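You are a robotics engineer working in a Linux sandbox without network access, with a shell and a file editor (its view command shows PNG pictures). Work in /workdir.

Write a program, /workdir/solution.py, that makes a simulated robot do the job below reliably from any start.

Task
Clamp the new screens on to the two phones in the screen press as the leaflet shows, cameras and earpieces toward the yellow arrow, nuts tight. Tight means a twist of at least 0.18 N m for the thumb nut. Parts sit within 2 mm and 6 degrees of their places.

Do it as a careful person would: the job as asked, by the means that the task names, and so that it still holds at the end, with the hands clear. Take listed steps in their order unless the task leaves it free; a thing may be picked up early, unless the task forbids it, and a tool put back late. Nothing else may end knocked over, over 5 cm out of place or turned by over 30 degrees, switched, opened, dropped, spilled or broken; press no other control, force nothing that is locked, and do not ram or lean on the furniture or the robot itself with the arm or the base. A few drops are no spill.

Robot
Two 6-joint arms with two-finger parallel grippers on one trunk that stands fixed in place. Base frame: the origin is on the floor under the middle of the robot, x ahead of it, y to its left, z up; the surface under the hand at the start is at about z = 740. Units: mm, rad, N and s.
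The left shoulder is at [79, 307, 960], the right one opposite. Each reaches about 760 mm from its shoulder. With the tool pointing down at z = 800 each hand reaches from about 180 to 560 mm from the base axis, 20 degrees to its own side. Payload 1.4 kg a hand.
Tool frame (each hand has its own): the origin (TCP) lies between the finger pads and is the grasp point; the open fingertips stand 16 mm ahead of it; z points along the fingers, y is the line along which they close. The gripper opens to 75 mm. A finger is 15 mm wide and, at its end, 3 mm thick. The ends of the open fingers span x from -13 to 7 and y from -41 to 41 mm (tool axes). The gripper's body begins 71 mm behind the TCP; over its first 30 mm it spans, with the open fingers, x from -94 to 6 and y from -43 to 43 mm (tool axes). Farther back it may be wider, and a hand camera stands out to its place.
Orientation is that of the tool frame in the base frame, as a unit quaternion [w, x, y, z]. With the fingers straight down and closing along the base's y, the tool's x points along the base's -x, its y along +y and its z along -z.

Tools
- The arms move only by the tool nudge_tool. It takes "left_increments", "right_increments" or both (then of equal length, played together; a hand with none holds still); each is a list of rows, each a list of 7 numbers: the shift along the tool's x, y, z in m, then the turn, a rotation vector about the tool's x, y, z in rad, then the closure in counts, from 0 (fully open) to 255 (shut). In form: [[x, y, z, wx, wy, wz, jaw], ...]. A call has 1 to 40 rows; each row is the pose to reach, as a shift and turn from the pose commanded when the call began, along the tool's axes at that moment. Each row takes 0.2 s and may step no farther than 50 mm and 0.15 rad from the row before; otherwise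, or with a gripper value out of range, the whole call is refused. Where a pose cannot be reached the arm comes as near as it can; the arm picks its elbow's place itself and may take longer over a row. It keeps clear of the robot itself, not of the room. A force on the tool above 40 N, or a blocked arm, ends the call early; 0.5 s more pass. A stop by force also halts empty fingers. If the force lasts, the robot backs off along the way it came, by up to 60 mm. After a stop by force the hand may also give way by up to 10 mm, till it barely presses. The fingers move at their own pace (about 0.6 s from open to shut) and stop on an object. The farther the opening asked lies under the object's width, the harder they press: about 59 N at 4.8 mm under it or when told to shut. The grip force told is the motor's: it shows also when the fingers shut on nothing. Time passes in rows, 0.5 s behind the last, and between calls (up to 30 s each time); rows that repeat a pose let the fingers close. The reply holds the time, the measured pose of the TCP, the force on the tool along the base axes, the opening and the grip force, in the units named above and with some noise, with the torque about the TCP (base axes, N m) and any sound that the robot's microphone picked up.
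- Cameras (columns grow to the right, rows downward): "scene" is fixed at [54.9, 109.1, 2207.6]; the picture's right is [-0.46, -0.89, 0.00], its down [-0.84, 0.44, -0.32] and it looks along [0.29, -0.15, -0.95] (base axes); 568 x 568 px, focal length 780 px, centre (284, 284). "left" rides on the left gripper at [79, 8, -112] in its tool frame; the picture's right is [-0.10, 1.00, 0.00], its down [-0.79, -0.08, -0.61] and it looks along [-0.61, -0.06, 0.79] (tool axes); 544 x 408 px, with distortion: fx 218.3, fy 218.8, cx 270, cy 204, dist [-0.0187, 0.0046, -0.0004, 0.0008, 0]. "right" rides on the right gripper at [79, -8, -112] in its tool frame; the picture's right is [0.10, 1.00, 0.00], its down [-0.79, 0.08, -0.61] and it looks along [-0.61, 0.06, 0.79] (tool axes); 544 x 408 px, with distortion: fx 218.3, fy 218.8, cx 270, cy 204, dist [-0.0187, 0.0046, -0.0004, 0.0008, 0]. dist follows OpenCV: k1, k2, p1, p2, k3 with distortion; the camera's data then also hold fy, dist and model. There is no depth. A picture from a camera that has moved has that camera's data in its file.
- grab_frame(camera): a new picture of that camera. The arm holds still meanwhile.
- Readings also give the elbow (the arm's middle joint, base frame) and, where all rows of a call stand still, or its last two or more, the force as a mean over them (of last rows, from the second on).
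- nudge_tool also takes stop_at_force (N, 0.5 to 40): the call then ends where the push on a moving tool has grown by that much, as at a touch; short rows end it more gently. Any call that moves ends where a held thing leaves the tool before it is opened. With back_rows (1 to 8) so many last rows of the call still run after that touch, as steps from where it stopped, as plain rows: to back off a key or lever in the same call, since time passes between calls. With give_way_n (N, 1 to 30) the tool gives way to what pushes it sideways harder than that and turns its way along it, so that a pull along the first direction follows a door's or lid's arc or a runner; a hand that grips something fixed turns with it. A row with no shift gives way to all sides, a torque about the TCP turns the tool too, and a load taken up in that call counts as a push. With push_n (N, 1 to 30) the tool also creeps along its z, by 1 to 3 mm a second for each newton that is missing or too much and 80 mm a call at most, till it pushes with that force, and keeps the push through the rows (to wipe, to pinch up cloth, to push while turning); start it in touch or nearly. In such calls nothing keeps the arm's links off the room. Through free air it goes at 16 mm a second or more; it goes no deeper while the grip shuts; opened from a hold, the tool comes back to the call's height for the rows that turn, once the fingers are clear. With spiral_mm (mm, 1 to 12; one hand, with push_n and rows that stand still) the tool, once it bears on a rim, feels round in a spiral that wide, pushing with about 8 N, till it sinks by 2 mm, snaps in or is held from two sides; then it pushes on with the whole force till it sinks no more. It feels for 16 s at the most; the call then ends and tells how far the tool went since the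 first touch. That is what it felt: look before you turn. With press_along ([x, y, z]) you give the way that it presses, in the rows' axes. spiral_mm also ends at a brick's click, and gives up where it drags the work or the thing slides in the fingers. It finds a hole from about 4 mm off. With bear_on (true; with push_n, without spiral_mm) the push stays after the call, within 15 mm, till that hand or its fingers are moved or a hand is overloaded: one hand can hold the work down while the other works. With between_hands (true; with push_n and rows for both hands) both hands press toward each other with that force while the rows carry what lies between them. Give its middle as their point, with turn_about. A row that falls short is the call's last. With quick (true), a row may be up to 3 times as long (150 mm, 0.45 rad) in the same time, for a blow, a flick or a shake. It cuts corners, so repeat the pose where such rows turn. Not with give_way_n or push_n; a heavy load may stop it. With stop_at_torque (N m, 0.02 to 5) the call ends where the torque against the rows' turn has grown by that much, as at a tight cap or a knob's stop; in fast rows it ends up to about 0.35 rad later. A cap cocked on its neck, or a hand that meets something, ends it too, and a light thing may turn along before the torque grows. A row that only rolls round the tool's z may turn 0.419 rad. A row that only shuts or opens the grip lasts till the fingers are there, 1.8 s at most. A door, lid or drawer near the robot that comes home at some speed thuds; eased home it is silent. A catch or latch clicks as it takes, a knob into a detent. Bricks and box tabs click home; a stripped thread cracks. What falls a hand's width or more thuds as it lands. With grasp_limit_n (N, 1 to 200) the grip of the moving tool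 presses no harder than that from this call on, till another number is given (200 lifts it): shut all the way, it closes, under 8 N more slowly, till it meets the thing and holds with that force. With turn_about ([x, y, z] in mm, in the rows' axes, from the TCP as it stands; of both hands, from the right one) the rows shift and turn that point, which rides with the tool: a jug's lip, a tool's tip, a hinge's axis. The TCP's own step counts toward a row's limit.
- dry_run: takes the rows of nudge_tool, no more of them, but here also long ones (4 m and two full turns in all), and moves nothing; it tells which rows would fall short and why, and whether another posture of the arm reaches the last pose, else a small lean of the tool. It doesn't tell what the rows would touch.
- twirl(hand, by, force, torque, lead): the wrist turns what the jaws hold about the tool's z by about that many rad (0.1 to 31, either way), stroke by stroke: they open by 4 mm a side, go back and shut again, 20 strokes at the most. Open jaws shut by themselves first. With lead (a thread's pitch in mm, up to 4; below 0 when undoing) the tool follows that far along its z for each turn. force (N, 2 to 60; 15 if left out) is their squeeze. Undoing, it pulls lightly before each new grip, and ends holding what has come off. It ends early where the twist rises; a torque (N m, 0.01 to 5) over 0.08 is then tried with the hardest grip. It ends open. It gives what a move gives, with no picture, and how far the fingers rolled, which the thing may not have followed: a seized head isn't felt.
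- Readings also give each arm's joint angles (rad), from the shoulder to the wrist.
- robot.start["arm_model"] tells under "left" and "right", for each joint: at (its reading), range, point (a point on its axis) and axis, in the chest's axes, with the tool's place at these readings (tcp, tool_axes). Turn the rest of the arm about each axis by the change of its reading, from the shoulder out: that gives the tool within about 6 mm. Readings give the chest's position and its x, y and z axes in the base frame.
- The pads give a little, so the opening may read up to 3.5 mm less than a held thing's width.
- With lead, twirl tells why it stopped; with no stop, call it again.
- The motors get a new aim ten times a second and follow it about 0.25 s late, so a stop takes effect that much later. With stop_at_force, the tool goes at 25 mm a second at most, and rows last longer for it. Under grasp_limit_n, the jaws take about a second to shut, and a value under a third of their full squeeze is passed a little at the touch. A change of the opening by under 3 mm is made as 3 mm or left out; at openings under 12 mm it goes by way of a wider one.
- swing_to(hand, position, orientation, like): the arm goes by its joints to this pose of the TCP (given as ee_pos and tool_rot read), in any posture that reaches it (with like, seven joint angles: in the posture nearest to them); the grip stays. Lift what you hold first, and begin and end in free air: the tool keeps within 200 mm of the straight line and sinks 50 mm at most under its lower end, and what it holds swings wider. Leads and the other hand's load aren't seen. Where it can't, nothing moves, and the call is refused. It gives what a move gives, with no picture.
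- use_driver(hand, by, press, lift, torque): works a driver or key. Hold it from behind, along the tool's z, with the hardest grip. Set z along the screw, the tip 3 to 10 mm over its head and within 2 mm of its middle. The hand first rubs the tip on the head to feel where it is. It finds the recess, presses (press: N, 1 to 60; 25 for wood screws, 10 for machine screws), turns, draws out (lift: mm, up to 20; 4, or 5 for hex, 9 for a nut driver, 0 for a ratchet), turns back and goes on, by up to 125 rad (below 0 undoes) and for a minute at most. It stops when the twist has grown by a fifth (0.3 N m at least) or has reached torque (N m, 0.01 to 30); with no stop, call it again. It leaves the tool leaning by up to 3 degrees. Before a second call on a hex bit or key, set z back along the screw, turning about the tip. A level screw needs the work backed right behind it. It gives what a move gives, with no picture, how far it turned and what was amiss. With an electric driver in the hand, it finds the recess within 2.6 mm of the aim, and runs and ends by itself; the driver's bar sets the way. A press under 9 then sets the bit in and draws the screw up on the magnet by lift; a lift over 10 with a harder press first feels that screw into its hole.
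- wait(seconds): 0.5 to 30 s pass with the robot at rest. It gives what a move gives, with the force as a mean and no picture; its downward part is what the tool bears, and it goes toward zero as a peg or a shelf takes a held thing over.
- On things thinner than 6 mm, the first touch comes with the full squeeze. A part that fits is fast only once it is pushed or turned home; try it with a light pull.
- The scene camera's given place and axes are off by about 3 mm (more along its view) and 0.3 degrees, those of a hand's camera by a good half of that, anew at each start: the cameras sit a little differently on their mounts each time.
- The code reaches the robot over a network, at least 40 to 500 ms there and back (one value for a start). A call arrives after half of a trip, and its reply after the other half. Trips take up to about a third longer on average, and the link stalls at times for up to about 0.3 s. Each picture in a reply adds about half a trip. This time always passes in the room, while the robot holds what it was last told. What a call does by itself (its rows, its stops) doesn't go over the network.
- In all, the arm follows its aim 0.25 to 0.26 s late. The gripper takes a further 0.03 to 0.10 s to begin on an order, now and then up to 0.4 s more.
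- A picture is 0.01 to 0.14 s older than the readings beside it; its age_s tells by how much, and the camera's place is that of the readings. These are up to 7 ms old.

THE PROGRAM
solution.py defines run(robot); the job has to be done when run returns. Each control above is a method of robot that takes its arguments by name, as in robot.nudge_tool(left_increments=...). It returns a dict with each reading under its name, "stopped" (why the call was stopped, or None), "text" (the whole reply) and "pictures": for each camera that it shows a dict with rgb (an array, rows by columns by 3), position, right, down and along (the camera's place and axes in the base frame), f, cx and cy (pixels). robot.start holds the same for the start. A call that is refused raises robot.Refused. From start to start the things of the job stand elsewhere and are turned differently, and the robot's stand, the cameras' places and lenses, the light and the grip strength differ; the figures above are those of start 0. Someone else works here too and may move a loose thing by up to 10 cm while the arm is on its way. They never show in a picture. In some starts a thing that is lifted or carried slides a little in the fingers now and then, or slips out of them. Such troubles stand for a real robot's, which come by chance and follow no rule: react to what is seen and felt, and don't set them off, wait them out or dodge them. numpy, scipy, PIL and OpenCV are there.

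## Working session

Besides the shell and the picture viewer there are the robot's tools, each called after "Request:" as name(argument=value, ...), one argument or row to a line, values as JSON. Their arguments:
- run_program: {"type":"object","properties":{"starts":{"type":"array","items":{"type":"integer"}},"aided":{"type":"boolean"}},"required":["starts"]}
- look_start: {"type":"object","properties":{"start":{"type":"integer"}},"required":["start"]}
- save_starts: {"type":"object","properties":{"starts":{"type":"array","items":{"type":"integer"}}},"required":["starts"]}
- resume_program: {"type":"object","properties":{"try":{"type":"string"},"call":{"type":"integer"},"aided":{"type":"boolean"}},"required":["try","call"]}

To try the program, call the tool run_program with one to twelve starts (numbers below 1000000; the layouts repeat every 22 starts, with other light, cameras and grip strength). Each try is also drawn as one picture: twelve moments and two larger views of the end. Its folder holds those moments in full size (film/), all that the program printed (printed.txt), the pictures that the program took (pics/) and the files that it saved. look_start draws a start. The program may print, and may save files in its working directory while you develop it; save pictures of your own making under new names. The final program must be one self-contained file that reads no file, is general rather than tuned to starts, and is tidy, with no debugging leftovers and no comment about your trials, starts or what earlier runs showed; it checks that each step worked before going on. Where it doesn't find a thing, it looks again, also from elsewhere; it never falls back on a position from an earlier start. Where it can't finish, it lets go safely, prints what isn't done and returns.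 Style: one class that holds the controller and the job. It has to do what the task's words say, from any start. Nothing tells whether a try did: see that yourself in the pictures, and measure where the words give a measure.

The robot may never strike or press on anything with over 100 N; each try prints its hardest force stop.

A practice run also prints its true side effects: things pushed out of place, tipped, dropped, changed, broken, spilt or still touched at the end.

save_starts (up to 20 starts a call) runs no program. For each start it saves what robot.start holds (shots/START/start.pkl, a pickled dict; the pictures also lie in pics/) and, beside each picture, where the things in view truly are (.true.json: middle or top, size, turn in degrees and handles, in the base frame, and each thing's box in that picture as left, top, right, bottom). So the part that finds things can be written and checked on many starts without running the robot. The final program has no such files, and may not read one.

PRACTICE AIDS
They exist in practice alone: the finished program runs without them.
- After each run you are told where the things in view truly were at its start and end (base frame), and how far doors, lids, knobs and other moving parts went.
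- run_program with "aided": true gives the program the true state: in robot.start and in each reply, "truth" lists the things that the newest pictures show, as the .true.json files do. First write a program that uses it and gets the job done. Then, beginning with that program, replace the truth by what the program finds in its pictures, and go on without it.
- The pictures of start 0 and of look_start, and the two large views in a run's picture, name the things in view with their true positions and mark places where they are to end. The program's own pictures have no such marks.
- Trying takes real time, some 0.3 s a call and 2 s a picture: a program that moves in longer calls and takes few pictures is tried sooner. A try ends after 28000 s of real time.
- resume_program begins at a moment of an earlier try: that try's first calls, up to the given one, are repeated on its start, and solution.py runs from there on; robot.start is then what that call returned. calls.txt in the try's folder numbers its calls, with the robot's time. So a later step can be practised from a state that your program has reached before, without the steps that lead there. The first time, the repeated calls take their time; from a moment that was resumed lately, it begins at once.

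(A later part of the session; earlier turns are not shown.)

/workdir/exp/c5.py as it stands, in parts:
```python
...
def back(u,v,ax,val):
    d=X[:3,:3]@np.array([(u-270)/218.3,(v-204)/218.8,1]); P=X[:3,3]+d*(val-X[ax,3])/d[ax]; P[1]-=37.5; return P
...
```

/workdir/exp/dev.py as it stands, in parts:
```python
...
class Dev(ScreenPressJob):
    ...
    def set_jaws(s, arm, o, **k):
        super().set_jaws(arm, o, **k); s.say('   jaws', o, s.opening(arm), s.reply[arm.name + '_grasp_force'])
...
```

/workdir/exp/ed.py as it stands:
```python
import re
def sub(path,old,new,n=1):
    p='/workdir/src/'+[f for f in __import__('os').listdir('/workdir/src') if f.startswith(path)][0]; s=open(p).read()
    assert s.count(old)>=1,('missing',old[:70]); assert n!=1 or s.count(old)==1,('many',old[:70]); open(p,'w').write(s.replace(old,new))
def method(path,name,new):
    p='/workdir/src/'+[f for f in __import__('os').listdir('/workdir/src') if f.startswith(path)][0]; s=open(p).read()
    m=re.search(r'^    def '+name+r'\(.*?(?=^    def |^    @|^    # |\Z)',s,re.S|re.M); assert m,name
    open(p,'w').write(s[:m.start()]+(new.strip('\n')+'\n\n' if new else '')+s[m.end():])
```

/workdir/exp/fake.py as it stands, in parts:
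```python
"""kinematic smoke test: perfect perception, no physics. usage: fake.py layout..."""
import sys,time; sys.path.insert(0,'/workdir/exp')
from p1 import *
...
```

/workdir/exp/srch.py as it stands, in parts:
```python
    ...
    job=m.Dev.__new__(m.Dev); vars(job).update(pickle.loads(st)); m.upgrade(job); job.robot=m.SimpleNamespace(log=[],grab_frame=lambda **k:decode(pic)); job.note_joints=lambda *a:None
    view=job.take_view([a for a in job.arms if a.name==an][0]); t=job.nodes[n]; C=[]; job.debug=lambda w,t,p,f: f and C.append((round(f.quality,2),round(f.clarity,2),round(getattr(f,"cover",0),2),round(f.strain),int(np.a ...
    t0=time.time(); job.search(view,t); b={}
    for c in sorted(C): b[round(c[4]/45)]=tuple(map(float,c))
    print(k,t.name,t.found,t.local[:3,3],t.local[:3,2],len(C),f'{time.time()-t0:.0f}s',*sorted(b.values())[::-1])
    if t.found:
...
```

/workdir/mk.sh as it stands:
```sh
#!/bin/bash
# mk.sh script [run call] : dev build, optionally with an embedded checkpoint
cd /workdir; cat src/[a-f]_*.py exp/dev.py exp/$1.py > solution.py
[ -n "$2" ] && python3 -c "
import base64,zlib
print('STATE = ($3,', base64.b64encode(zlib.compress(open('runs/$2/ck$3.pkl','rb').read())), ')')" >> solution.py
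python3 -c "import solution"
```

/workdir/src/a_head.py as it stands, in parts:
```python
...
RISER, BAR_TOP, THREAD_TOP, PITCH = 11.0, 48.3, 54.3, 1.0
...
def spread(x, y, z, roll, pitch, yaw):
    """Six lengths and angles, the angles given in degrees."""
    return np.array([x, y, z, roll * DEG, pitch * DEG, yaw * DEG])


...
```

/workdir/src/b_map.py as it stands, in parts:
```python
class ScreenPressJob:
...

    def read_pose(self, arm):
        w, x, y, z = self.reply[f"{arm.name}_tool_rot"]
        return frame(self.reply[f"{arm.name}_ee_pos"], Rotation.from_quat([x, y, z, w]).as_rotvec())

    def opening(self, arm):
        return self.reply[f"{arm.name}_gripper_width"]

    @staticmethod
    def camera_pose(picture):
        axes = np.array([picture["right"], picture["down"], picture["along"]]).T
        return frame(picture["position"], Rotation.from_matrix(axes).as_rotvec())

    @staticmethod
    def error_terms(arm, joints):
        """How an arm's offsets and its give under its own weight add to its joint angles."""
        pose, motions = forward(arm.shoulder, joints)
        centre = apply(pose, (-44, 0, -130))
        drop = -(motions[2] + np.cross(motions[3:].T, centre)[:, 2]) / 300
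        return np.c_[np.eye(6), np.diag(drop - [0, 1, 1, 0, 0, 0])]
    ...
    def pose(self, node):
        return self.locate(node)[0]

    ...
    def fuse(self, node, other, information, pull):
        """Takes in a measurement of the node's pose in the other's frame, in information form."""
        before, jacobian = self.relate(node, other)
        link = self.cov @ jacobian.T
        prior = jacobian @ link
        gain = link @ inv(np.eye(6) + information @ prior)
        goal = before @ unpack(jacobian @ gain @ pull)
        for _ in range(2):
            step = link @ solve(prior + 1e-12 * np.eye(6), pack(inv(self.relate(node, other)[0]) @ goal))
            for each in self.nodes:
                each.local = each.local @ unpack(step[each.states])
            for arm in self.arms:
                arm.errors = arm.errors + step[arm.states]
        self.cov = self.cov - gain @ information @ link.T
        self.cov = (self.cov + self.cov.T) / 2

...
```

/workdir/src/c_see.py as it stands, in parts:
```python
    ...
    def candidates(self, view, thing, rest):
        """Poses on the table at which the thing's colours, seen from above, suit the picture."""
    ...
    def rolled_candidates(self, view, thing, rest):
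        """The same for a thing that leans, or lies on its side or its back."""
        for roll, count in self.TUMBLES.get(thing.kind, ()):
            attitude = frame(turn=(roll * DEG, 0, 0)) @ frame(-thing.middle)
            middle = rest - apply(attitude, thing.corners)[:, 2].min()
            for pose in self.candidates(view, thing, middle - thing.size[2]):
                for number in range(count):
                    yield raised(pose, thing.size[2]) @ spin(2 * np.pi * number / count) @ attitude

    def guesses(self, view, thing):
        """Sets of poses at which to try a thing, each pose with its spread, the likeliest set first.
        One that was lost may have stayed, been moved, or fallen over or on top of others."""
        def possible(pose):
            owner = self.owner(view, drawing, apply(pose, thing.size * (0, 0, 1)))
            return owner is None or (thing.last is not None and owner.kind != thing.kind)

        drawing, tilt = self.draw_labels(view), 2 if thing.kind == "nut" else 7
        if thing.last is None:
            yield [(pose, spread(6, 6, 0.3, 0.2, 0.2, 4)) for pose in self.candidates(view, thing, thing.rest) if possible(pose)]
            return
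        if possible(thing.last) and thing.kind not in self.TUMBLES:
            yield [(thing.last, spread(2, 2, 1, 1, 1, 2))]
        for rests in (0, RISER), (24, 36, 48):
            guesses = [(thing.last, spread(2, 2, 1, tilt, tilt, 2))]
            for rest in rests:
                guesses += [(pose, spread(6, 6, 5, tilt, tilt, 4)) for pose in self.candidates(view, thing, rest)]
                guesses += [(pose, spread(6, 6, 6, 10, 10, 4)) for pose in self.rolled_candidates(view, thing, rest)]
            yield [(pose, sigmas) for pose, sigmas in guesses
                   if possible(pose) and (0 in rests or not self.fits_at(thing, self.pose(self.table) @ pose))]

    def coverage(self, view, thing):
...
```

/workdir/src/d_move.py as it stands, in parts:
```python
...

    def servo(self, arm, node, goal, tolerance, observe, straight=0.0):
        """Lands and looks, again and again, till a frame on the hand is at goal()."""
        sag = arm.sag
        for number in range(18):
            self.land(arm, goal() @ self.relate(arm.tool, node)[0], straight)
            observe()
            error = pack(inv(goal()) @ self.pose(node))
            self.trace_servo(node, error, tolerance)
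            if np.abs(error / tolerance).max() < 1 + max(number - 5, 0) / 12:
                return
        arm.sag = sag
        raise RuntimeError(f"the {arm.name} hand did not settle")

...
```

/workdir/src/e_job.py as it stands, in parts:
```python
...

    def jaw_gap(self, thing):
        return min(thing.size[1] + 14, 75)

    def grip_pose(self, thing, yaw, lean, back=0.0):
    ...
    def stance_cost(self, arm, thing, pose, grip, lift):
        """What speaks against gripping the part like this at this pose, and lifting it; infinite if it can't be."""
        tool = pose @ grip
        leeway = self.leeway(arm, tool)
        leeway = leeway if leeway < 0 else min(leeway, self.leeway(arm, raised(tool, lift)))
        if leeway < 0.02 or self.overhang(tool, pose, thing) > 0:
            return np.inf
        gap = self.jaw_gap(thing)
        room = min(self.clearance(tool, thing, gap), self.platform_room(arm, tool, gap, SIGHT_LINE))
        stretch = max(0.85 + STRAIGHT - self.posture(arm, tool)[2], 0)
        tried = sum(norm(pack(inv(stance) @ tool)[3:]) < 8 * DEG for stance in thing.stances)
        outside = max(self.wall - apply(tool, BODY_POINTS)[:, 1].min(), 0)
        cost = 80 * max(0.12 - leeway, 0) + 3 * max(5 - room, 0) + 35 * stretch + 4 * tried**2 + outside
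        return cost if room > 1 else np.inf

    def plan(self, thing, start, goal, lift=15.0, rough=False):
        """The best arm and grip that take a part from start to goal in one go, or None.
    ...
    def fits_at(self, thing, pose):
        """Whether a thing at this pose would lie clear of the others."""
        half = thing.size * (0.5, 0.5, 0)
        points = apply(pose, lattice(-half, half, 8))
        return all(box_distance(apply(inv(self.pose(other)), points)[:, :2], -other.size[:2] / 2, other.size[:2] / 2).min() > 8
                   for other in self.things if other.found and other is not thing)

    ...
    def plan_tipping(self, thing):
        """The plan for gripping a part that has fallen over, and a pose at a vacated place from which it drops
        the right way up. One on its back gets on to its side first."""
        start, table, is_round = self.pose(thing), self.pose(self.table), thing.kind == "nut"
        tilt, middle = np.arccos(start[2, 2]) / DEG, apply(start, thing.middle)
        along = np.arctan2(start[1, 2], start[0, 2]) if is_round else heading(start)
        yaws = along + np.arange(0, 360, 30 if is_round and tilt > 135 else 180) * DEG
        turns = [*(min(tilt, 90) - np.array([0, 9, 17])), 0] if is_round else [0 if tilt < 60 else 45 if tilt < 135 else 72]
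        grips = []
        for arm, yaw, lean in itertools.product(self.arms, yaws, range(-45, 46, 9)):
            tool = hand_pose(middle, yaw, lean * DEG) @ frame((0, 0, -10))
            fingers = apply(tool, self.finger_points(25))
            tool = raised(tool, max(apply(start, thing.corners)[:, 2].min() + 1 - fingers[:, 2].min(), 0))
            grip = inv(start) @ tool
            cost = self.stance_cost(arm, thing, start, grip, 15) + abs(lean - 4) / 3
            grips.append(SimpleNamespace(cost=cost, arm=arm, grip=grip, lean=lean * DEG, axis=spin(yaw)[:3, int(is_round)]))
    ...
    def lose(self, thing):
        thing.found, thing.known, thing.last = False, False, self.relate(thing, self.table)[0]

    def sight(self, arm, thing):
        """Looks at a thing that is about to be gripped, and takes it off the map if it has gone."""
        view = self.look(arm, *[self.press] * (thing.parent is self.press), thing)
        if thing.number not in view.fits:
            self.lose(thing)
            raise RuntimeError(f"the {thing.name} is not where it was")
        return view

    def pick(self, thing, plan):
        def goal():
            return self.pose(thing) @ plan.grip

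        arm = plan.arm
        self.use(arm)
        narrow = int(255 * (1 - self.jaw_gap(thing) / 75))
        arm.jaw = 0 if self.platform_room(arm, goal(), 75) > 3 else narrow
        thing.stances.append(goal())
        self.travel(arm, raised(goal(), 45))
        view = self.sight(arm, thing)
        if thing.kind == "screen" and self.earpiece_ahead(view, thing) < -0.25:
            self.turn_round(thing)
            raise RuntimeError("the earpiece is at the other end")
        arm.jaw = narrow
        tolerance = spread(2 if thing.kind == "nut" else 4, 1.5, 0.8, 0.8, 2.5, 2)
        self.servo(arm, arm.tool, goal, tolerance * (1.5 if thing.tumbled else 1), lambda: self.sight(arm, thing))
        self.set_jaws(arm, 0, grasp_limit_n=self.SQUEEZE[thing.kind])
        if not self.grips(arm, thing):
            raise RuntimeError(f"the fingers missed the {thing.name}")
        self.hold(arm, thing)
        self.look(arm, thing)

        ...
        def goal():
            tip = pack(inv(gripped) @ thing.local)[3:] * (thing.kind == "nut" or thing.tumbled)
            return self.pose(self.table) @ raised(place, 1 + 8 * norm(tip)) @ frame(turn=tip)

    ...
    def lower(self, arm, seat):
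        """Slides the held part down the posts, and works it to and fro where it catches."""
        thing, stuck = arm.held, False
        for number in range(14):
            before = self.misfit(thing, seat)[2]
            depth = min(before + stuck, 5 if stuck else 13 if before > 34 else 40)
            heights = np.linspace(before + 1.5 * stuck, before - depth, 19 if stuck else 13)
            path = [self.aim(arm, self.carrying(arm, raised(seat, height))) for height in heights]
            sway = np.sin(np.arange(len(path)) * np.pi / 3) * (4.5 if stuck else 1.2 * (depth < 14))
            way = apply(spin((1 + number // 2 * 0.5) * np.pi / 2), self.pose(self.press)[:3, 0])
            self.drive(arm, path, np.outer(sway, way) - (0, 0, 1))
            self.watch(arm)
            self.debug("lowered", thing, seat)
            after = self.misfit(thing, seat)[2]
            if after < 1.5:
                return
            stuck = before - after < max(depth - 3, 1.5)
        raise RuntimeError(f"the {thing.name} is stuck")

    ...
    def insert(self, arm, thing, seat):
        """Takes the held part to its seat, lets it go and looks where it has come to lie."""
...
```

View /workdir/v/a.png

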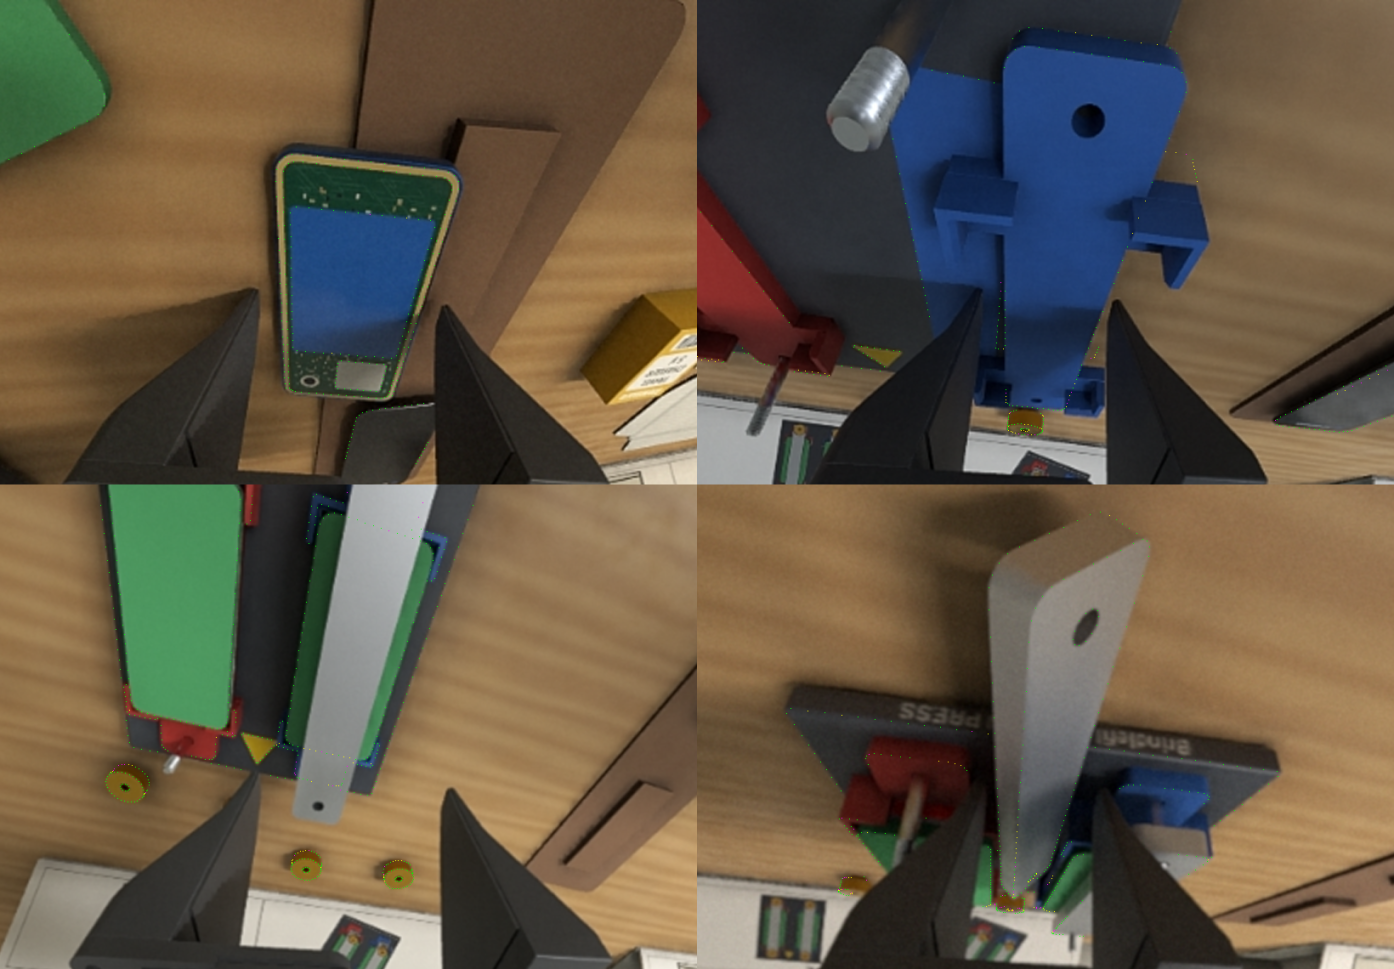

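```bash
cd /workdir && python3 - <<'E'
import sys; sys.path.insert(0,'/workdir/exp')
from ed import *
sub('c','''        for rests in (0, RISER), (24, 36, 48):
            guesses = [(thing.last, spread(2, 2, 1, tilt, tilt, 2))]
            for rest in rests:
                guesses += [(pose, spread(6, 6, 5, tilt, tilt, 4)) for pose in self.candidates(view, thing, rest)]
                guesses += [(pose, spread(6, 6, 6, 10, 10, 4)) for pose in self.rolled_candidates(view, thing, rest)]
            yield [(pose, sigmas) for pose, sigmas in guesses
                   if possible(pose) and (0 in rests or not self.fits_at(thing, self.pose(self.table) @ pose))]
''','''        low, high = (0, RISER), (24, 36, 48, 60)
        for rests in [low + high] if thing.kind in self.TUMBLES else [low, high]:
            guesses = [(thing.last, spread(2, 2, 1, tilt, tilt, 2))]
            for rest in rests:
                poses = [(pose, spread(6, 6, 5, tilt, tilt, 4)) for pose in self.candidates(view, thing, rest)]
                poses += [(pose, spread(6, 6, 6, 10, 10, 4)) for pose in self.rolled_candidates(view, thing, rest)]
                guesses += [guess for guess in poses if rest in low or not self.fits_at(thing, self.pose(self.table) @ guess[0])]
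            yield [guess for guess in guesses if possible(guess[0])]
''')
sub('c','''        """The same for a thing that leans, or lies on its side or its back."""''','''        """The same for a thing that leans, or lies on its side or its back. Only a nut rolls far."""''')
sub('c','''                for number in range(count):
                    yield''','''                for number in range(count) if thing.kind == "nut" or norm((pose - thing.last)[:2, 3]) < 110 else ():
                    yield''')
sub('d','def servo(self, arm, node, goal, tolerance, observe, straight=0.0):','def servo(self, arm, node, goal, tolerance, observe, straight=0.0, give=0.0):')
sub('d','''till a frame on the hand is at goal()."""''','''till a frame on the hand is at goal().
        In the end twice the tolerance will do, and give times more where something may be in the way."""''')
sub('d','''            if np.abs(error / tolerance).max() < 1 + max(number - 5, 0) / 12:
                return
''','''            late, miss = max(number - 5, 0) / 12, np.abs(error / tolerance).max()
            if miss < 1 + late + give * late**3:
                arm.sag = arm.sag if miss < 2 else sag
                return
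''')
sub('e','lambda: self.sight(arm, thing))\n        self.set_jaws(arm, 0','lambda: self.sight(arm, thing), give=3.5)\n        self.set_jaws(arm, 0')
sub('e','''    def jaw_gap(self, thing):
        return min(thing.size[1] + 14, 75)
''','''    @staticmethod
    def jaw_gap(thing, grip):
        return min(np.ptp(thing.pieces[0].corners @ grip[:3, 1]) + 14, 75)
''')
sub('e','gap = self.jaw_gap(thing)','gap = self.jaw_gap(thing, grip)')
sub('e','self.jaw_gap(thing) / 75','self.jaw_gap(thing, plan.grip) / 75')
sub('e','[0 if tilt < 60 else 45 if tilt < 135 else 72]','[min(tilt, 45) if tilt < 135 else 72]')
sub('e','            if after < 1.5:\n','            if after < (4 if stuck else 1.5):\n')
sub('f','''        for arm in self.arms:
            thing = arm.held
''','''        for thing in self.things:
            if thing.tumbled and thing.found and thing.parent is self.table:
                self.lose(thing)
        for arm in self.arms:
            thing = arm.held
''')
E
grep -n "jaw_gap" src/*.py exp/fake.py | cut -c1-100; ./mk.sh x8; sed -i 's/round(getattr(f,"cover",0),2),/round(f.share,2),/; s/^    print(k,t.name,t.found,t.local\[:3,3\],t.local\[:3,2\],/    print(k,t.name,t.found and (m.apply(t.local,t.middle).round().tolist(),t.local[:3,2].round(1).tolist()),/; s/b\[round(c\[4\]\/45)\]=tuple(map(float,c))/b[round(c[4]\/45)]="%.2f,%.2f,%.1f,%d,%d"%c/' exp/srch.py
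(python3 exp/srch.py 034_start11 27 60; python3 exp/srch.py 034_start13 27 64 82 342;  python3 exp/srch.py 034_start9 27 41 336 341 ) | cut -c1-200 > /tmp/o1 & (python3 exp/srch.py 034_start18 244 260 263 265 267; python3 exp/srch.py 034_start6 30 38 622; python3 exp/srch.py 034_start15 566 580 587) | cut -c1-200; wait; cat /tmp/o1
```

```text
src/e_job.py:66:    def jaw_gap(thing, grip):
src/e_job.py:116:        gap = self.jaw_gap(thing, grip)
src/e_job.py:247:        narrow = int(255 * (1 - self.jaw_gap(thing, plan.grip) / 75))
244 bar ([355.0, -199.0, 24.0], [0.1, 0.7, 0.7]) 34 2s 0.99,0.67,0.6,1,48 0.91,0.65,0.6,5,81 0.74,0.42,0.5,9,20
     right 27 19 [330.7 -23.3  11.7] [-0.  0.  1.] [ 0.2  0.8 -0.6] 0s
260 bar False 5 1s 0.54,0.17,1.0,2,5 0.44,0.29,1.0,22,40
263 bar False 28 1s 0.75,0.52,1.0,2,86 0.59,0.43,0.7,0,38 0.37,0.15,0.9,4,2
267 bar ([620.0, -396.0, -8.0], [0.8, -0.2, 0.6]) 39 2s 1.00,0.66,0.2,7,3 0.98,0.38,1.0,11,54 0.75,0.51,1.0,8,71
30 red mould False 171 6s 0.59,0.32,1.0,21,94 0.58,0.40,0.9,1,172 0.51,0.32,1.0,0,40 0.36,0.17,0.6,8,2
38 red mould ([451.0, -169.0, 43.0], [-0.8, 0.1, 0.6]) 180 5s 0.85,0.60,1.0,3,56 0.80,0.51,0.9,1,94 0.73,0.55,0.9,1,175 0.63,0.34,0.5,10,9
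     right 0 1 [ 414.1 -345.8   11.6] [0.  0.2 1. ] [ 0.1  0.7 -0.7] 0s
622 bar False 30 2s 0.76,0.28,0.2,5,2 0.50,0.19,1.0,3,92 0.50,0.17,0.9,15,36
566 bar ([306.0, 0.0, 17.0], [-0.1, 0.0, 1.0]) 33 2s 1.00,0.74,0.6,8,5 0.92,0.64,0.6,4,94 0.83,0.57,0.6,4,25
587 bar ([313.0, 20.0, 13.0], [-0.1, -0.0, 1.0]) 44 2s 0.99,0.55,0.8,1,5 0.89,0.41,0.5,1,36 0.81,0.57,0.6,9,102
27 red mould ([476.0, -202.0, 4.0], [0.0, 0.0, 1.0]) 173 5s 1.00,0.66,0.8,5,0 0.96,0.67,0.9,4,178 0.91,0.76,0.5,9,153 0.80,0.49,0.5,4,94 0.53,0.34,0.9,3,30
60 blue mould ([436.0, 7.0, 19.0], [0.0, -0.0, 1.0]) 75 3s 0.86,0.53,0.7,4,0 0.83,0.55,0.5,6,89 0.82,0.53,0.8,1,176 0.43,0.27,0.5,2,36
27 red mould ([451.0, -194.0, 19.0], [-0.0, 0.0, 1.0]) 78 3s 0.97,0.66,0.8,3,0 0.92,0.62,0.8,1,178 0.49,0.36,0.8,6,28 0.45,0.25,0.6,4,91
82 blue mould ([416.0, -47.0, 46.0], [0.1, 1.0, -0.0]) 172 5s 0.85,0.44,1.0,4,90 0.55,0.30,0.8,7,166 0.52,0.19,1.0,4,39 0.41,0.21,0.7,7,8 0.32,0.22,0.9,6,156
     right 0 1 [ 505.1 -289.5   23.6] [0.4 0.6 0.7] [ 0.4  0.6 -0.7] 0s
342 bar ([411.0, -55.0, 67.0], [0.0, -0.0, 1.0]) 117 3s 1.00,0.73,0.7,6,0 0.77,0.44,0.4,5,94 0.74,0.59,0.6,5,29
27 red mould False 186 5s 0.73,0.57,0.6,3,177 0.68,0.44,0.5,8,94 0.57,0.29,0.5,6,53 0.42,0.28,0.6,10,16 0.25,0.15,0.9,8,157
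41 red mould ([435.0, -199.0, 52.0], [-0.3, -0.9, 0.3]) 169 5s 0.94,0.59,1.0,5,73 0.77,0.52,0.9,4,58 0.67,0.47,0.8,4,168 0.47,0.30,1.0,4,10
     right 36 11 [ 457.3 -289.1   15.8] [-0.1 -0.5  0.9] [ 0.4 -0.7 -0.6] 0s
336 bar ([439.0, -138.0, 38.0], [0.2, 0.7, 0.7]) 105 3s 0.96,0.60,0.7,6,49 0.84,0.59,0.6,12,90 0.71,0.37,0.3,9,12Traceback (most recent call last):
  File "/workdir/exp/srch.py", line 24, in <module>
    try: p,pl=job.plan_tipping(t); print('    ',p.arm.name,round(p.lean/D),round(p.cost),pl[:3,3],pl[:3,2],(pl@p.grip)[:3,2],f'{time.time()-t0:.0f}s')
              ~~~~~~~~~~~~~~~~^^^
  File "/workdir/solution.py", line 1230, in plan_tipping
    raise RuntimeError(f"the {thing.name} has fallen over where neither hand can get at it")
RuntimeError: the bar has fallen over where neither hand can get at it
Traceback (most recent call last):
  File "/workdir/exp/srch.py", line 24, in <module>
    try: p,pl=job.plan_tipping(t); print('    ',p.arm.name,round(p.lean/D),round(p.cost),pl[:3,3],pl[:3,2],(pl@p.grip)[:3,2],f'{time.time()-t0:.0f}s')
              ~~~~~~~~~~~~~~~~^^^
  File "/workdir/solution.py", line 1230, in plan_tipping
    raise RuntimeError(f"the {thing.name} has fallen over where neither hand can get at it")
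RuntimeError: the bar has fallen over where neither hand can get at it
```

```bash
cd /workdir && wc -l src/*.py && cat src/a_head.py src/b_map.py
```

```text
  302 src/a_head.py
  154 src/b_map.py
  375 src/c_see.py
  196 src/d_move.py
  438 src/e_job.py
  206 src/f_nut.py
 1671 total
"""Clamps new screens on to two phones in a screen press.

The arms' readings are off by degrees, so the hand cameras do the measuring: outlines of
the parts are fitted to the pictures, and one Kalman filter joins the fits into a map of
the parts and a model of each arm's errors. Units are mm, rad and N. Poses are 4 x 4
matrices; a part's x runs along it toward the arrow, and z = 0 is its underside.
"""
import itertools
from functools import partial
from types import SimpleNamespace

import cv2
import numpy as np
from numpy.linalg import inv, norm, solve
from scipy.optimize import linear_sum_assignment
from scipy.spatial.transform import Rotation

DEG = np.pi / 180
ORIGIN = (0, 0, 0)

# The press.
PLATE_TOP, BRACKET_TOP, POST_TOP, POST_X, BAY_Y = 14.0, 35.0, 62.7, 80.0, 46.0
RISER, BAR_TOP, THREAD_TOP, PITCH = 11.0, 48.3, 54.3, 1.0

# Colours as limits on log(red / green), log(blue / green) and brightness.
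WOOD = np.array([140.0, 110.0, 76.0])
COLOURS = {
    "red": ((0.6, -0.5, 5), (9, 0.5, 999)),
    "blue": ((-9, 0.28, 5), (-0.22, 9, 999)),
    "green": ((-9, -0.8, 5), (-0.25, 0.08, 999)),
    "board": ((-9, -0.8, 5), (-0.01, 0.2, 110)),
    "cream": ((-0.08, -0.62, 50), (0.25, -0.06, 999)),
    "yellow": ((-0.05, -9, 5), (0.6, -0.56, 999)),
    "slate": ((-0.2, -0.17, 18), (0.13, 0.25, 110)),
    "black": ((-0.26, -0.22, 0), (0.2, 0.38, 75)),
    "grey": ((-0.13, -0.18, 40), (0.12, 0.2, 999)),
    "white": ((-0.13, -0.15, 70), (0.12, 0.2, 999)),
    "wood": ((0.12, -0.62, 40), (0.4, -0.2, 999)),
}


def frame(shift=(0, 0, 0), turn=(0, 0, 0)):
    pose = np.eye(4)
    pose[:3, :3] = cv2.Rodrigues(np.array(turn, float))[0]
    pose[:3, 3] = shift
    return pose


def unpack(step):
    return frame(step[:3], step[3:])


def pack(pose):
    return np.r_[pose[:3, 3], Rotation.from_matrix(pose[:3, :3]).as_rotvec()]


def spin(angle):
    return frame(turn=(0, 0, angle))


def raised(pose, height):
    return frame((0, 0, height)) @ pose


def heading(pose):
    return np.arctan2(pose[1, 0], pose[0, 0])


def is_upright(pose):
    return pose[2, 2] > 0.75


def apply(pose, points):
    return np.asarray(points) @ pose[:3, :3].T + pose[:3, 3]


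def adjoint(pose):
    """Takes a small motion in the pose's own axes to the axes of its parent."""
    matrix = np.zeros((6, 6))
    matrix[:3, :3] = matrix[3:, 3:] = pose[:3, :3]
    matrix[:3, 3:] = np.cross(pose[:3, 3], pose[:3, :3].T).T
    return matrix


def spread(x, y, z, roll, pitch, yaw):
    """Six lengths and angles, the angles given in degrees."""
    return np.array([x, y, z, roll * DEG, pitch * DEG, yaw * DEG])


# The arm: where each joint sits on the link before it, and its axis.
LINKS = [((0, 0, 0), 2), ((20, 0, 0), 1), ((0, 0, 264), 1), ((245, 0, 60), 1), ((74, 0, 0), 2), ((0, 0, 0), 0)]
FLANGE = frame((166.3, 0, -44), (0, np.pi / 2, 0))
UPPER_ARM, FOREARM, STRAIGHT = 264.0, np.hypot(245, 60), np.arctan2(60, 245) - np.pi / 2


def forward(shoulder, joints):
    """The tool's pose, and the motion that each joint gives (columns, base frame)."""
    pose, origins, axes = frame(shoulder), [], []
    for (shift, axis), angle in zip(LINKS, joints):
        pose = pose @ frame(shift, np.eye(3)[axis] * angle)
        origins.append(pose[:3, 3])
        axes.append(pose[:3, axis])
    return pose @ FLANGE, np.c_[np.cross(origins, axes), axes].T


def inverse(shoulder, pose):
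    """Joint angles for a tool pose; the elbow comes out straight where it is too far."""
    wrist = (pose @ inv(FLANGE))[:3, 3] - shoulder
    swing = np.arctan2(wrist[1], wrist[0])
    hand = spin(-swing) @ pose
    side, pitch = np.arcsin(np.clip(hand[1, 2], -1, 1)), np.arctan2(-hand[2, 2], hand[0, 2])
    out, up = norm(wrist[:2]) - 20 - 74 * np.cos(pitch), wrist[2] + 74 * np.sin(pitch)
    bend = np.arccos(np.clip((out**2 + up**2 - UPPER_ARM**2 - FOREARM**2) / (2 * UPPER_ARM * FOREARM), -1, 1))
    lift = np.arctan2(out, up) - np.arctan2(FOREARM * np.sin(bend), UPPER_ARM + FOREARM * np.cos(bend))
    elbow = bend + STRAIGHT
    rest = spin(-side) @ frame(turn=(0, -pitch, 0)) @ hand
    return np.array([swing, lift, elbow, pitch - lift - elbow, side, np.arctan2(rest[2, 1], rest[1, 1])])


def hand_pose(point, yaw=0.0, lean=0.0):
    """Fingers down, then leaning so that they point forward, then turned about the vertical."""
    return frame(point, (0, 0, yaw)) @ frame(turn=(0, np.pi - lean, 0))


def box(x0, x1, y0, y1):
    (x0, x1), (y0, y1) = sorted((x0, x1)), sorted((y0, y1))
    return np.array([[x0, y0], [x1, y0], [x1, y1], [x0, y1]], float)


def rounded(half_x, half_y, radius):
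    corners = np.repeat([(1, 1), (-1, 1), (-1, -1), (1, -1)], 5, axis=0) * [half_x - radius, half_y - radius]
    angles = (np.arange(4)[:, None] + np.linspace(0, 1, 5)).ravel() * np.pi / 2
    return corners + radius * np.c_[np.cos(angles), np.sin(angles)]


def disc(x, y, radius, sides=12):
    angles = np.arange(sides) * 2 * np.pi / sides
    return (x, y) + radius / np.cos(np.pi / sides) * np.c_[np.cos(angles), np.sin(angles)]


def prism(outline, bottom, top, colour=None, hole=False, noise=1.0):
    """A convex piece of a part, with points along its upper edge. Without a colour it only hides others."""
    points, along = [], []
    corners = outline[::-1] if hole else outline
    for start, side in zip(corners, np.roll(corners, -1, 0) - corners):
        count = max(1, round(norm(side) ** 0.75 / 1.5))
        points += [(*(start + side * (i + 0.5) / count), top) for i in range(count)]
        along += [(*(side / norm(side)), 0)] * count
    return SimpleNamespace(outline=outline, bottom=bottom, top=top, colour=colour, hole=hole, noise=noise,
                           points=np.array(points), along=np.array(along),
                           corners=np.array([(x, y, z) for x, y in outline for z in (bottom, top)]))


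def contours(piece, eye):
    """Points and directions of a piece's rim toward the eye, of its other rim, and of the lines where its walls turn away."""
    other = piece.points - (0, 0, piece.top - piece.bottom)
    way = 1 if 2 * eye[2] > piece.top + piece.bottom else -1
    sides = np.roll(piece.outline, -1, 0) - piece.outline
    facing = ((eye[:2] - piece.outline) * sides[:, ::-1]) @ (1, -1) > 0
    lines = np.reshape([(*piece.outline[i], z, 0, 0, -1 if facing[i] else 1)
                        for i in np.flatnonzero(facing != np.roll(facing, 1))
                        for z in np.arange(piece.bottom + 1.5, piece.top - 1, 1.6)], (-1, 6))
    return np.vstack([*(piece.points, other)[::way], lines[:, :3]]), np.vstack([way * piece.along] * 2 + [lines[:, 3:]])


def mark(outline, height, colour, noise=1.0):
    return prism(outline, height, height, colour, noise=noise)


def holes(places, radius, height, colour):
    return [prism(disc(x, 0, radius), height, height, colour, hole=True) for x in places]


def press_shape():
    paint = PLATE_TOP + 0.2
    return [prism(box(-99.9, 99.9, -89.7, 89.7), 0, PLATE_TOP - 0.5, "slate"),
            mark(box(-65, 65, 31, 61), paint, "blue"),
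            mark(box(-65, 65, -61, -31), paint, "red"),
            mark(np.array([[70.3, -13.1], [92.5, 0], [70.3, 13.1]]), paint, "yellow"),
            *[prism(disc(x, y, 3), PLATE_TOP, POST_TOP) for x in (POST_X, -POST_X) for y in (BAY_Y, -BAY_Y)]]


def mould_shape(colour):
    pieces = [prism(rounded(92.1, 18, 5), 0, 8, colour), *holes((POST_X, -POST_X), 3.5, 8, colour)]
    for x, y in itertools.product((1, -1), repeat=2):
        pieces += [prism(box(45.5 * x, 63.5 * x, 18 * y, 32.5 * y), 0, 8),
                   prism(box(45.5 * x, 63.5 * x, 29.8 * y, 32.5 * y), 8, 21, colour),
                   prism(box(60.8 * x, 63.5 * x, 14.5 * y, 32.5 * y), 8, 21, colour)]
    return pieces


def phone_shape(colour):
    return [prism(rounded(59, 28, 6.5), 0, 6.4), mark(rounded(58.2, 27.1, 6), 6.45, "cream", 1.2),
            mark(rounded(56.2, 25.1, 4), 6.5, "board", 1.2), mark(box(-42.6, 24.6, -23, 23), 6.5, colour, 1.2),
            mark(box(29.3, 50.6, -2.5, 20), 6.5, "white")]


def screen_shape(colour):
    display = [mark(box(-53.7, 47.7, -25.05, 25.05), 2.7, "black")] if colour == "white" else []
    return [prism(rounded(59, 28, 6.7), 0.6, 2.7, colour), *display]


def pad_shape():
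    return [prism(rounded(59, 28, 7), 0, 7.2, "green")]


def bar_shape():
    return [prism(rounded(92, 15, 5), 0, 10, "grey"), *holes((POST_X, -POST_X), 3.5, 10, "grey")]


def nut_shape():
    return [prism(disc(0, 0, 13.65, 32), 4.8, 16, "yellow"), prism(disc(0, 0, 6.7), 0, 4.8, "yellow"),
            *holes((0,), 3.3, 16, "yellow"), *holes((0,), 3.3, 0, "yellow")]


# A finger's corners in the tool frame (y outward from its pad), and the lines that outline it.
FINGER = np.array([(7, 0, 16), (7, 2.8, 16), (7.1, 7.6, -11.3), (6.9, 23.3, -48.1), (15.6, 17.6, -62),
                   (-7.3, 0, 14.5), (-36, 0, -27), (15, 0, -70)])
FINGER_LINES = [(1, 2, 8), (2, 3, 16), (3, 4, 5), (6, 5, 16)]
RACK = np.array([(26.8, -30, -74.1), (26.8, 30, -74.1)])


def lattice(low, high, pitch):
    axes = [np.linspace(a, b, int(np.ceil((b - a) / pitch)) + 1) for a, b in zip(low, high)]
    return np.array(list(itertools.product(*axes)))


# Points that fill a finger, and the rest of the hand with its camera.
FINGER_POINTS = np.vstack([lattice((-7.3 - 0.68 * (16 - z), 0, z), (7, np.interp(-z, (-16, 11, 48), (2.8, 7.6, 23)), z), 6)
                           for z in (16, 12, 8, 3, -3, -11, -20, -30, -40, -50, -60)])
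CAMERA = (79, 0, -112)
BODY_POINTS = np.vstack([lattice((-94, -46, -101), (10, 46, -71), 12), lattice((-84, -40, -200), (-4, 40, -101), 25),
                         lattice((0, -12, -124), (65, 12, -108), 10),
                         apply(frame(CAMERA, (0, -0.66, 0)), lattice((-14, -22, -19), (14, 22, 9), 10))])
SIGHT_LINE = np.linspace((0, 0, 14), CAMERA, 30)

# The platform that the arms stand on.
PLATFORM = np.array([(-80, -440, 780), (168, 440, 853)])
PLATFORM_POINTS = lattice(PLATFORM[0], PLATFORM[1] + 3, 20)


def box_distance(points, low, high):
    beyond = np.maximum(low - points, points - high)
    return norm(np.maximum(beyond, 0), axis=1) + np.minimum(beyond.max(1), 0)


def eased(rows):
    """Shares of a move, row by row, that starts and ends gently."""
    return (1 - np.cos(np.linspace(0, np.pi, int(np.ceil(rows)) + 1)[1:])) / 2


def blend(start, end, share):
    step = pack(inv(start) @ end)
    return start @ unpack(share * step)


def project(picture, points):
    """Pixels of points given in the camera's frame."""
    x, y = np.moveaxis(points[..., :2] / np.maximum(points[..., 2:], 5), -1, 0)
    k1, k2, p1, p2, k3 = picture.get("dist", np.zeros(5))
    r = np.minimum(x * x + y * y, 4)
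    bulge = 1 + r * (k1 + r * (k2 + r * k3)) + 2 * np.clip(p1 * y + p2 * x, -0.01, 0.01)
    return np.stack([picture["f"] * (x * bulge + p2 * r) + picture["cx"] - 0.5,
                     picture.get("fy", picture["f"]) * (y * bulge + p1 * r) + picture["cy"] - 0.5], -1)


def sample(image, pixels, how=cv2.INTER_LINEAR):
    pixels = pixels.astype(np.float32)
    if pixels.ndim == 2:
        return sample(image, pixels[None], how)[0]
    return cv2.remap(image, pixels[..., 0], pixels[..., 1], how)


def limits(colour):
    bounds = np.array(COLOURS[colour], np.float32)
    bounds[:, 2] = np.log(bounds[:, 2] + 2) / 4
    return bounds


def belongs(tints, bounds):
    """How surely (0 to 1) each tint lies within a colour's limits."""
    margin = np.minimum(tints - bounds[..., 0, :], bounds[..., 1, :] - tints)
    return np.clip(0.5 + np.minimum(np.minimum(margin[..., 0], margin[..., 1]), margin[..., 2]) / 0.1, 0, 1)


def contrast(inner, outer):
    step = norm(inner - outer, axis=-1)
    return step / (step + 0.12 * norm(inner + outer, axis=-1) + 0.005)


def fill(image, pixels, value):
    cv2.fillPoly(image, [np.round(pixels * 8).astype(np.int32)], value, shift=3)


def hull(pixels):
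    return cv2.convexHull(pixels.astype(np.float32))[:, 0]


def select(edges, chosen):
    return SimpleNamespace(**{name: values[chosen] for name, values in vars(edges).items()})


class ScreenPressJob:
    """Finds the parts, drives both arms and stacks the two bays of the press."""

    ARM_ERROR = spread(1.5, 1.5, 1.5, 0.3, 0.3, 0.3)
    TABLE_SLACK = spread(4, 4, 0.3, 0.2, 0.2, 3)
    GRIP_SLACK, FREE_SLACK = spread(0.4, 0.15, 2.5, 1, 4, 0.25), spread(2, 2, 2.5, 4, 4, 2)
    FRICTION = np.array([4, 14, 5, 7, 8, 7]) * 1e-3
    SIDESTEP = np.array([9, 0, 0, 0, -22, 20]) * 1e-3
    STIFFNESS = np.array([80, 80, 80, 10, 10, 10]) * 1e3
    JOINT_LOW = np.array([-1.5, -1.4, STRAIGHT + 0.3, -1.46, -1.46, -1.98])
    JOINT_HIGH = np.array([1.5, 1.9, 1.41, 1.46, 1.46, 1.98])
    CRUISE = 85.0
    TIP_HEIGHT = {"mould": 1.5, "phone": -0.5, "screen": -0.3, "pad": 1.3, "bar": 2.0, "nut": 5.0}
    SQUEEZE = {"mould": 40, "phone": 18, "screen": 10, "pad": 12, "bar": 45, "nut": 25}
    # How a dropped part may lie: its roll in degrees, and in how many directions that is tried.
    TUMBLES = {"mould": ((40, 2), (90, 2), (180, 1)), "bar": ((40, 2), (90, 1)), "nut": ((32, 8), (90, 12), (180, 1))}
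    NUT_SQUEEZE, NUT_TORQUE = 50, 0.38
    MOST_LEAN = {"mould": 35, "phone": 40, "screen": 40, "pad": 40, "bar": 35, "nut": 35}

    def __init__(self, robot):
        self.robot, self.reply = robot, robot.start
        self.nodes, self.cov = [], np.zeros((0, 0))
        self.floor = self.add_node(None, np.eye(4), np.zeros(6))
        self.table = self.add_node(self.floor, frame((0, 0, 740)), spread(0, 0, 7, 0.1, 0.1, 0))
        self.arms, self.things, self.spots = [], [], []
        self.wall, self.berth = -380.0, 5.0
        self.add_arm("right", -1)
        self.add_arm("left", 1)
        self.press = self.add_thing("press", press_shape())
        self.phones = [self.add_thing("phone", phone_shape(c), c, RISER) for c in ("blue", "red")]
        self.moulds = [self.add_thing("mould", mould_shape(c), c) for c in ("blue", "red")]
        self.pads = [self.add_thing("pad", pad_shape()) for _ in range(2)]
        white_screen, self.black_screen = [self.add_thing("screen", screen_shape(c), c, RISER) for c in ("white", "black")]
        self.screens = [self.black_screen, white_screen]
        self.bars = [self.add_thing("bar", bar_shape()) for _ in range(2)]
        self.nuts = [self.add_thing("nut", nut_shape()) for _ in range(4)]

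    # The map: a tree of frames whose errors share one covariance.

    def add_states(self, sigmas):
        first = len(self.cov)
        self.cov = np.pad(self.cov, (0, len(sigmas)))
        self.cov[first:, first:] = np.diag(np.square(sigmas))
        return slice(first, len(self.cov))

    def add_node(self, parent, local, sigmas, arm=None):
        node = SimpleNamespace(number=len(self.nodes), parent=parent, local=local, arm=arm, kind=None,
                               states=self.add_states(sigmas))
        self.nodes.append(node)
        return node

    def add_arm(self, name, side):
        """An arm with unknown errors, which add up to a few mm only in front of its shoulder."""
        arm = SimpleNamespace(name=name, side=side, shoulder=np.array([60, 300 * side, 960.0]),
                              errors=np.zeros(12), sag=np.zeros(6), gains=None, held=None, jaw=0,
                              anchored=False, parked=False, surveyed=False)
        arm.states = self.add_states(np.array([0.8, 1, 1, 3, 3, 3, 0, 0.7, 0.7, 2.5, 2.5, 2.5]) * DEG)
        arm.command = self.read_pose(arm)
        arm.mounts = [inv(arm.command) @ self.camera_pose(self.reply["pictures"][name])]
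        arm.foot = self.add_node(self.floor, frame(arm.shoulder), spread(15, 15, 15, 0.3, 0.3, 0))
        arm.tool = self.add_node(arm.foot, np.eye(4), self.ARM_ERROR, arm)
        arm.camera = self.add_node(arm.tool, arm.mounts[0], spread(1.8, 1.8, 2.5, 0.15, 0.15, 0.15))
        arm.joints = inverse(ORIGIN, hand_pose((290, 0, -80)))
        self.arms.append(arm)
        self.fuse(arm.tool, self.floor, np.diag([1, 1, 1, 0, 0, 0]) / 2.5**2, np.zeros(6))
        self.note_joints(arm, inverse(arm.shoulder, arm.command))

    def add_thing(self, kind, pieces, colour="", rest=0.0):
        thing = self.add_node(self.table, np.eye(4), np.zeros(6))
        vars(thing).update(kind=kind, name=f"{colour} {kind}".strip(), pieces=pieces, rest=rest,
                           size=np.r_[2 * pieces[0].outline.max(0), pieces[0].top], middle=pieces[0].corners.mean(0),
                           corners=np.vstack([piece.corners for piece in pieces]), last=None, stances=[],
                           found=False, known=False, tumbled=False, done=False, tight=False)
        self.things.append(thing)
        return thing

    def read_pose(self, arm):
        w, x, y, z = self.reply[f"{arm.name}_tool_rot"]
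        return frame(self.reply[f"{arm.name}_ee_pos"], Rotation.from_quat([x, y, z, w]).as_rotvec())

    def opening(self, arm):
        return self.reply[f"{arm.name}_gripper_width"]

    @staticmethod
    def camera_pose(picture):
        axes = np.array([picture["right"], picture["down"], picture["along"]]).T
        return frame(picture["position"], Rotation.from_matrix(axes).as_rotvec())

    @staticmethod
    def error_terms(arm, joints):
        """How an arm's offsets and its give under its own weight add to its joint angles."""
        pose, motions = forward(arm.shoulder, joints)
        centre = apply(pose, (-44, 0, -130))
        drop = -(motions[2] + np.cross(motions[3:].T, centre)[:, 2]) / 300
        return np.c_[np.eye(6), np.diag(drop - [0, 1, 1, 0, 0, 0])]

    def locate(self, node):
        """A frame's pose in the base frame, and how each state moves it."""
        if node.parent is not None:
            base, jacobian = self.locate(node.parent)
        else:
            base, jacobian = np.eye(4), np.zeros((6, len(self.cov)))
        if node.arm is not None:
            arm = node.arm
            terms = self.error_terms(arm, arm.joints)
            tool, motions = forward(ORIGIN, arm.joints + terms @ arm.errors)
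            jacobian[:, arm.states] = adjoint(base) @ motions @ terms
            base = base @ tool
        pose = base @ node.local
        jacobian[:, node.states] += adjoint(pose)
        return pose, jacobian

    def pose(self, node):
        return self.locate(node)[0]

    def relate(self, node, other):
        """The node's pose in the other's frame, and how each state moves it in its own axes."""
        (pose, jacobian), (base, base_jacobian) = self.locate(node), self.locate(other)
        return inv(base) @ pose, adjoint(inv(pose)) @ (jacobian - base_jacobian)

    def attach(self, node, parent):
        change = np.eye(len(self.cov))
        node.local, change[node.states] = self.relate(node, parent)
        node.parent, self.cov = parent, change @ self.cov @ change.T

    def loosen(self, node, sigmas, keep=1.0):
        """Makes a frame less certain. A nut is round, so its frame is never turned."""
        self.cov[node.states] *= keep
        self.cov[:, node.states] *= keep
        self.cov[node.states, node.states] += np.diag(np.square(sigmas) * (1, 1, 1, 1, 1, node.kind != "nut"))

    def fuse(self, node, other, information, pull):
        """Takes in a measurement of the node's pose in the other's frame, in information form."""
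        before, jacobian = self.relate(node, other)
        link = self.cov @ jacobian.T
        prior = jacobian @ link
        gain = link @ inv(np.eye(6) + information @ prior)
        goal = before @ unpack(jacobian @ gain @ pull)
        for _ in range(2):
            step = link @ solve(prior + 1e-12 * np.eye(6), pack(inv(self.relate(node, other)[0]) @ goal))
            for each in self.nodes:
                each.local = each.local @ unpack(step[each.states])
            for arm in self.arms:
                arm.errors = arm.errors + step[arm.states]
        self.cov = self.cov - gain @ information @ link.T
        self.cov = (self.cov + self.cov.T) / 2

    def note_joints(self, arm, joints):
        """Takes in new joint readings; the unexplained part of the arm's error fades as it moves."""
        keep = 0.93 * np.exp(-norm(joints - arm.joints) / 0.1)
        arm.joints = joints
        arm.tool.local = unpack(keep * pack(arm.tool.local))
        self.loosen(arm.tool, self.ARM_ERROR * np.sqrt(1 - keep**2), keep)
```

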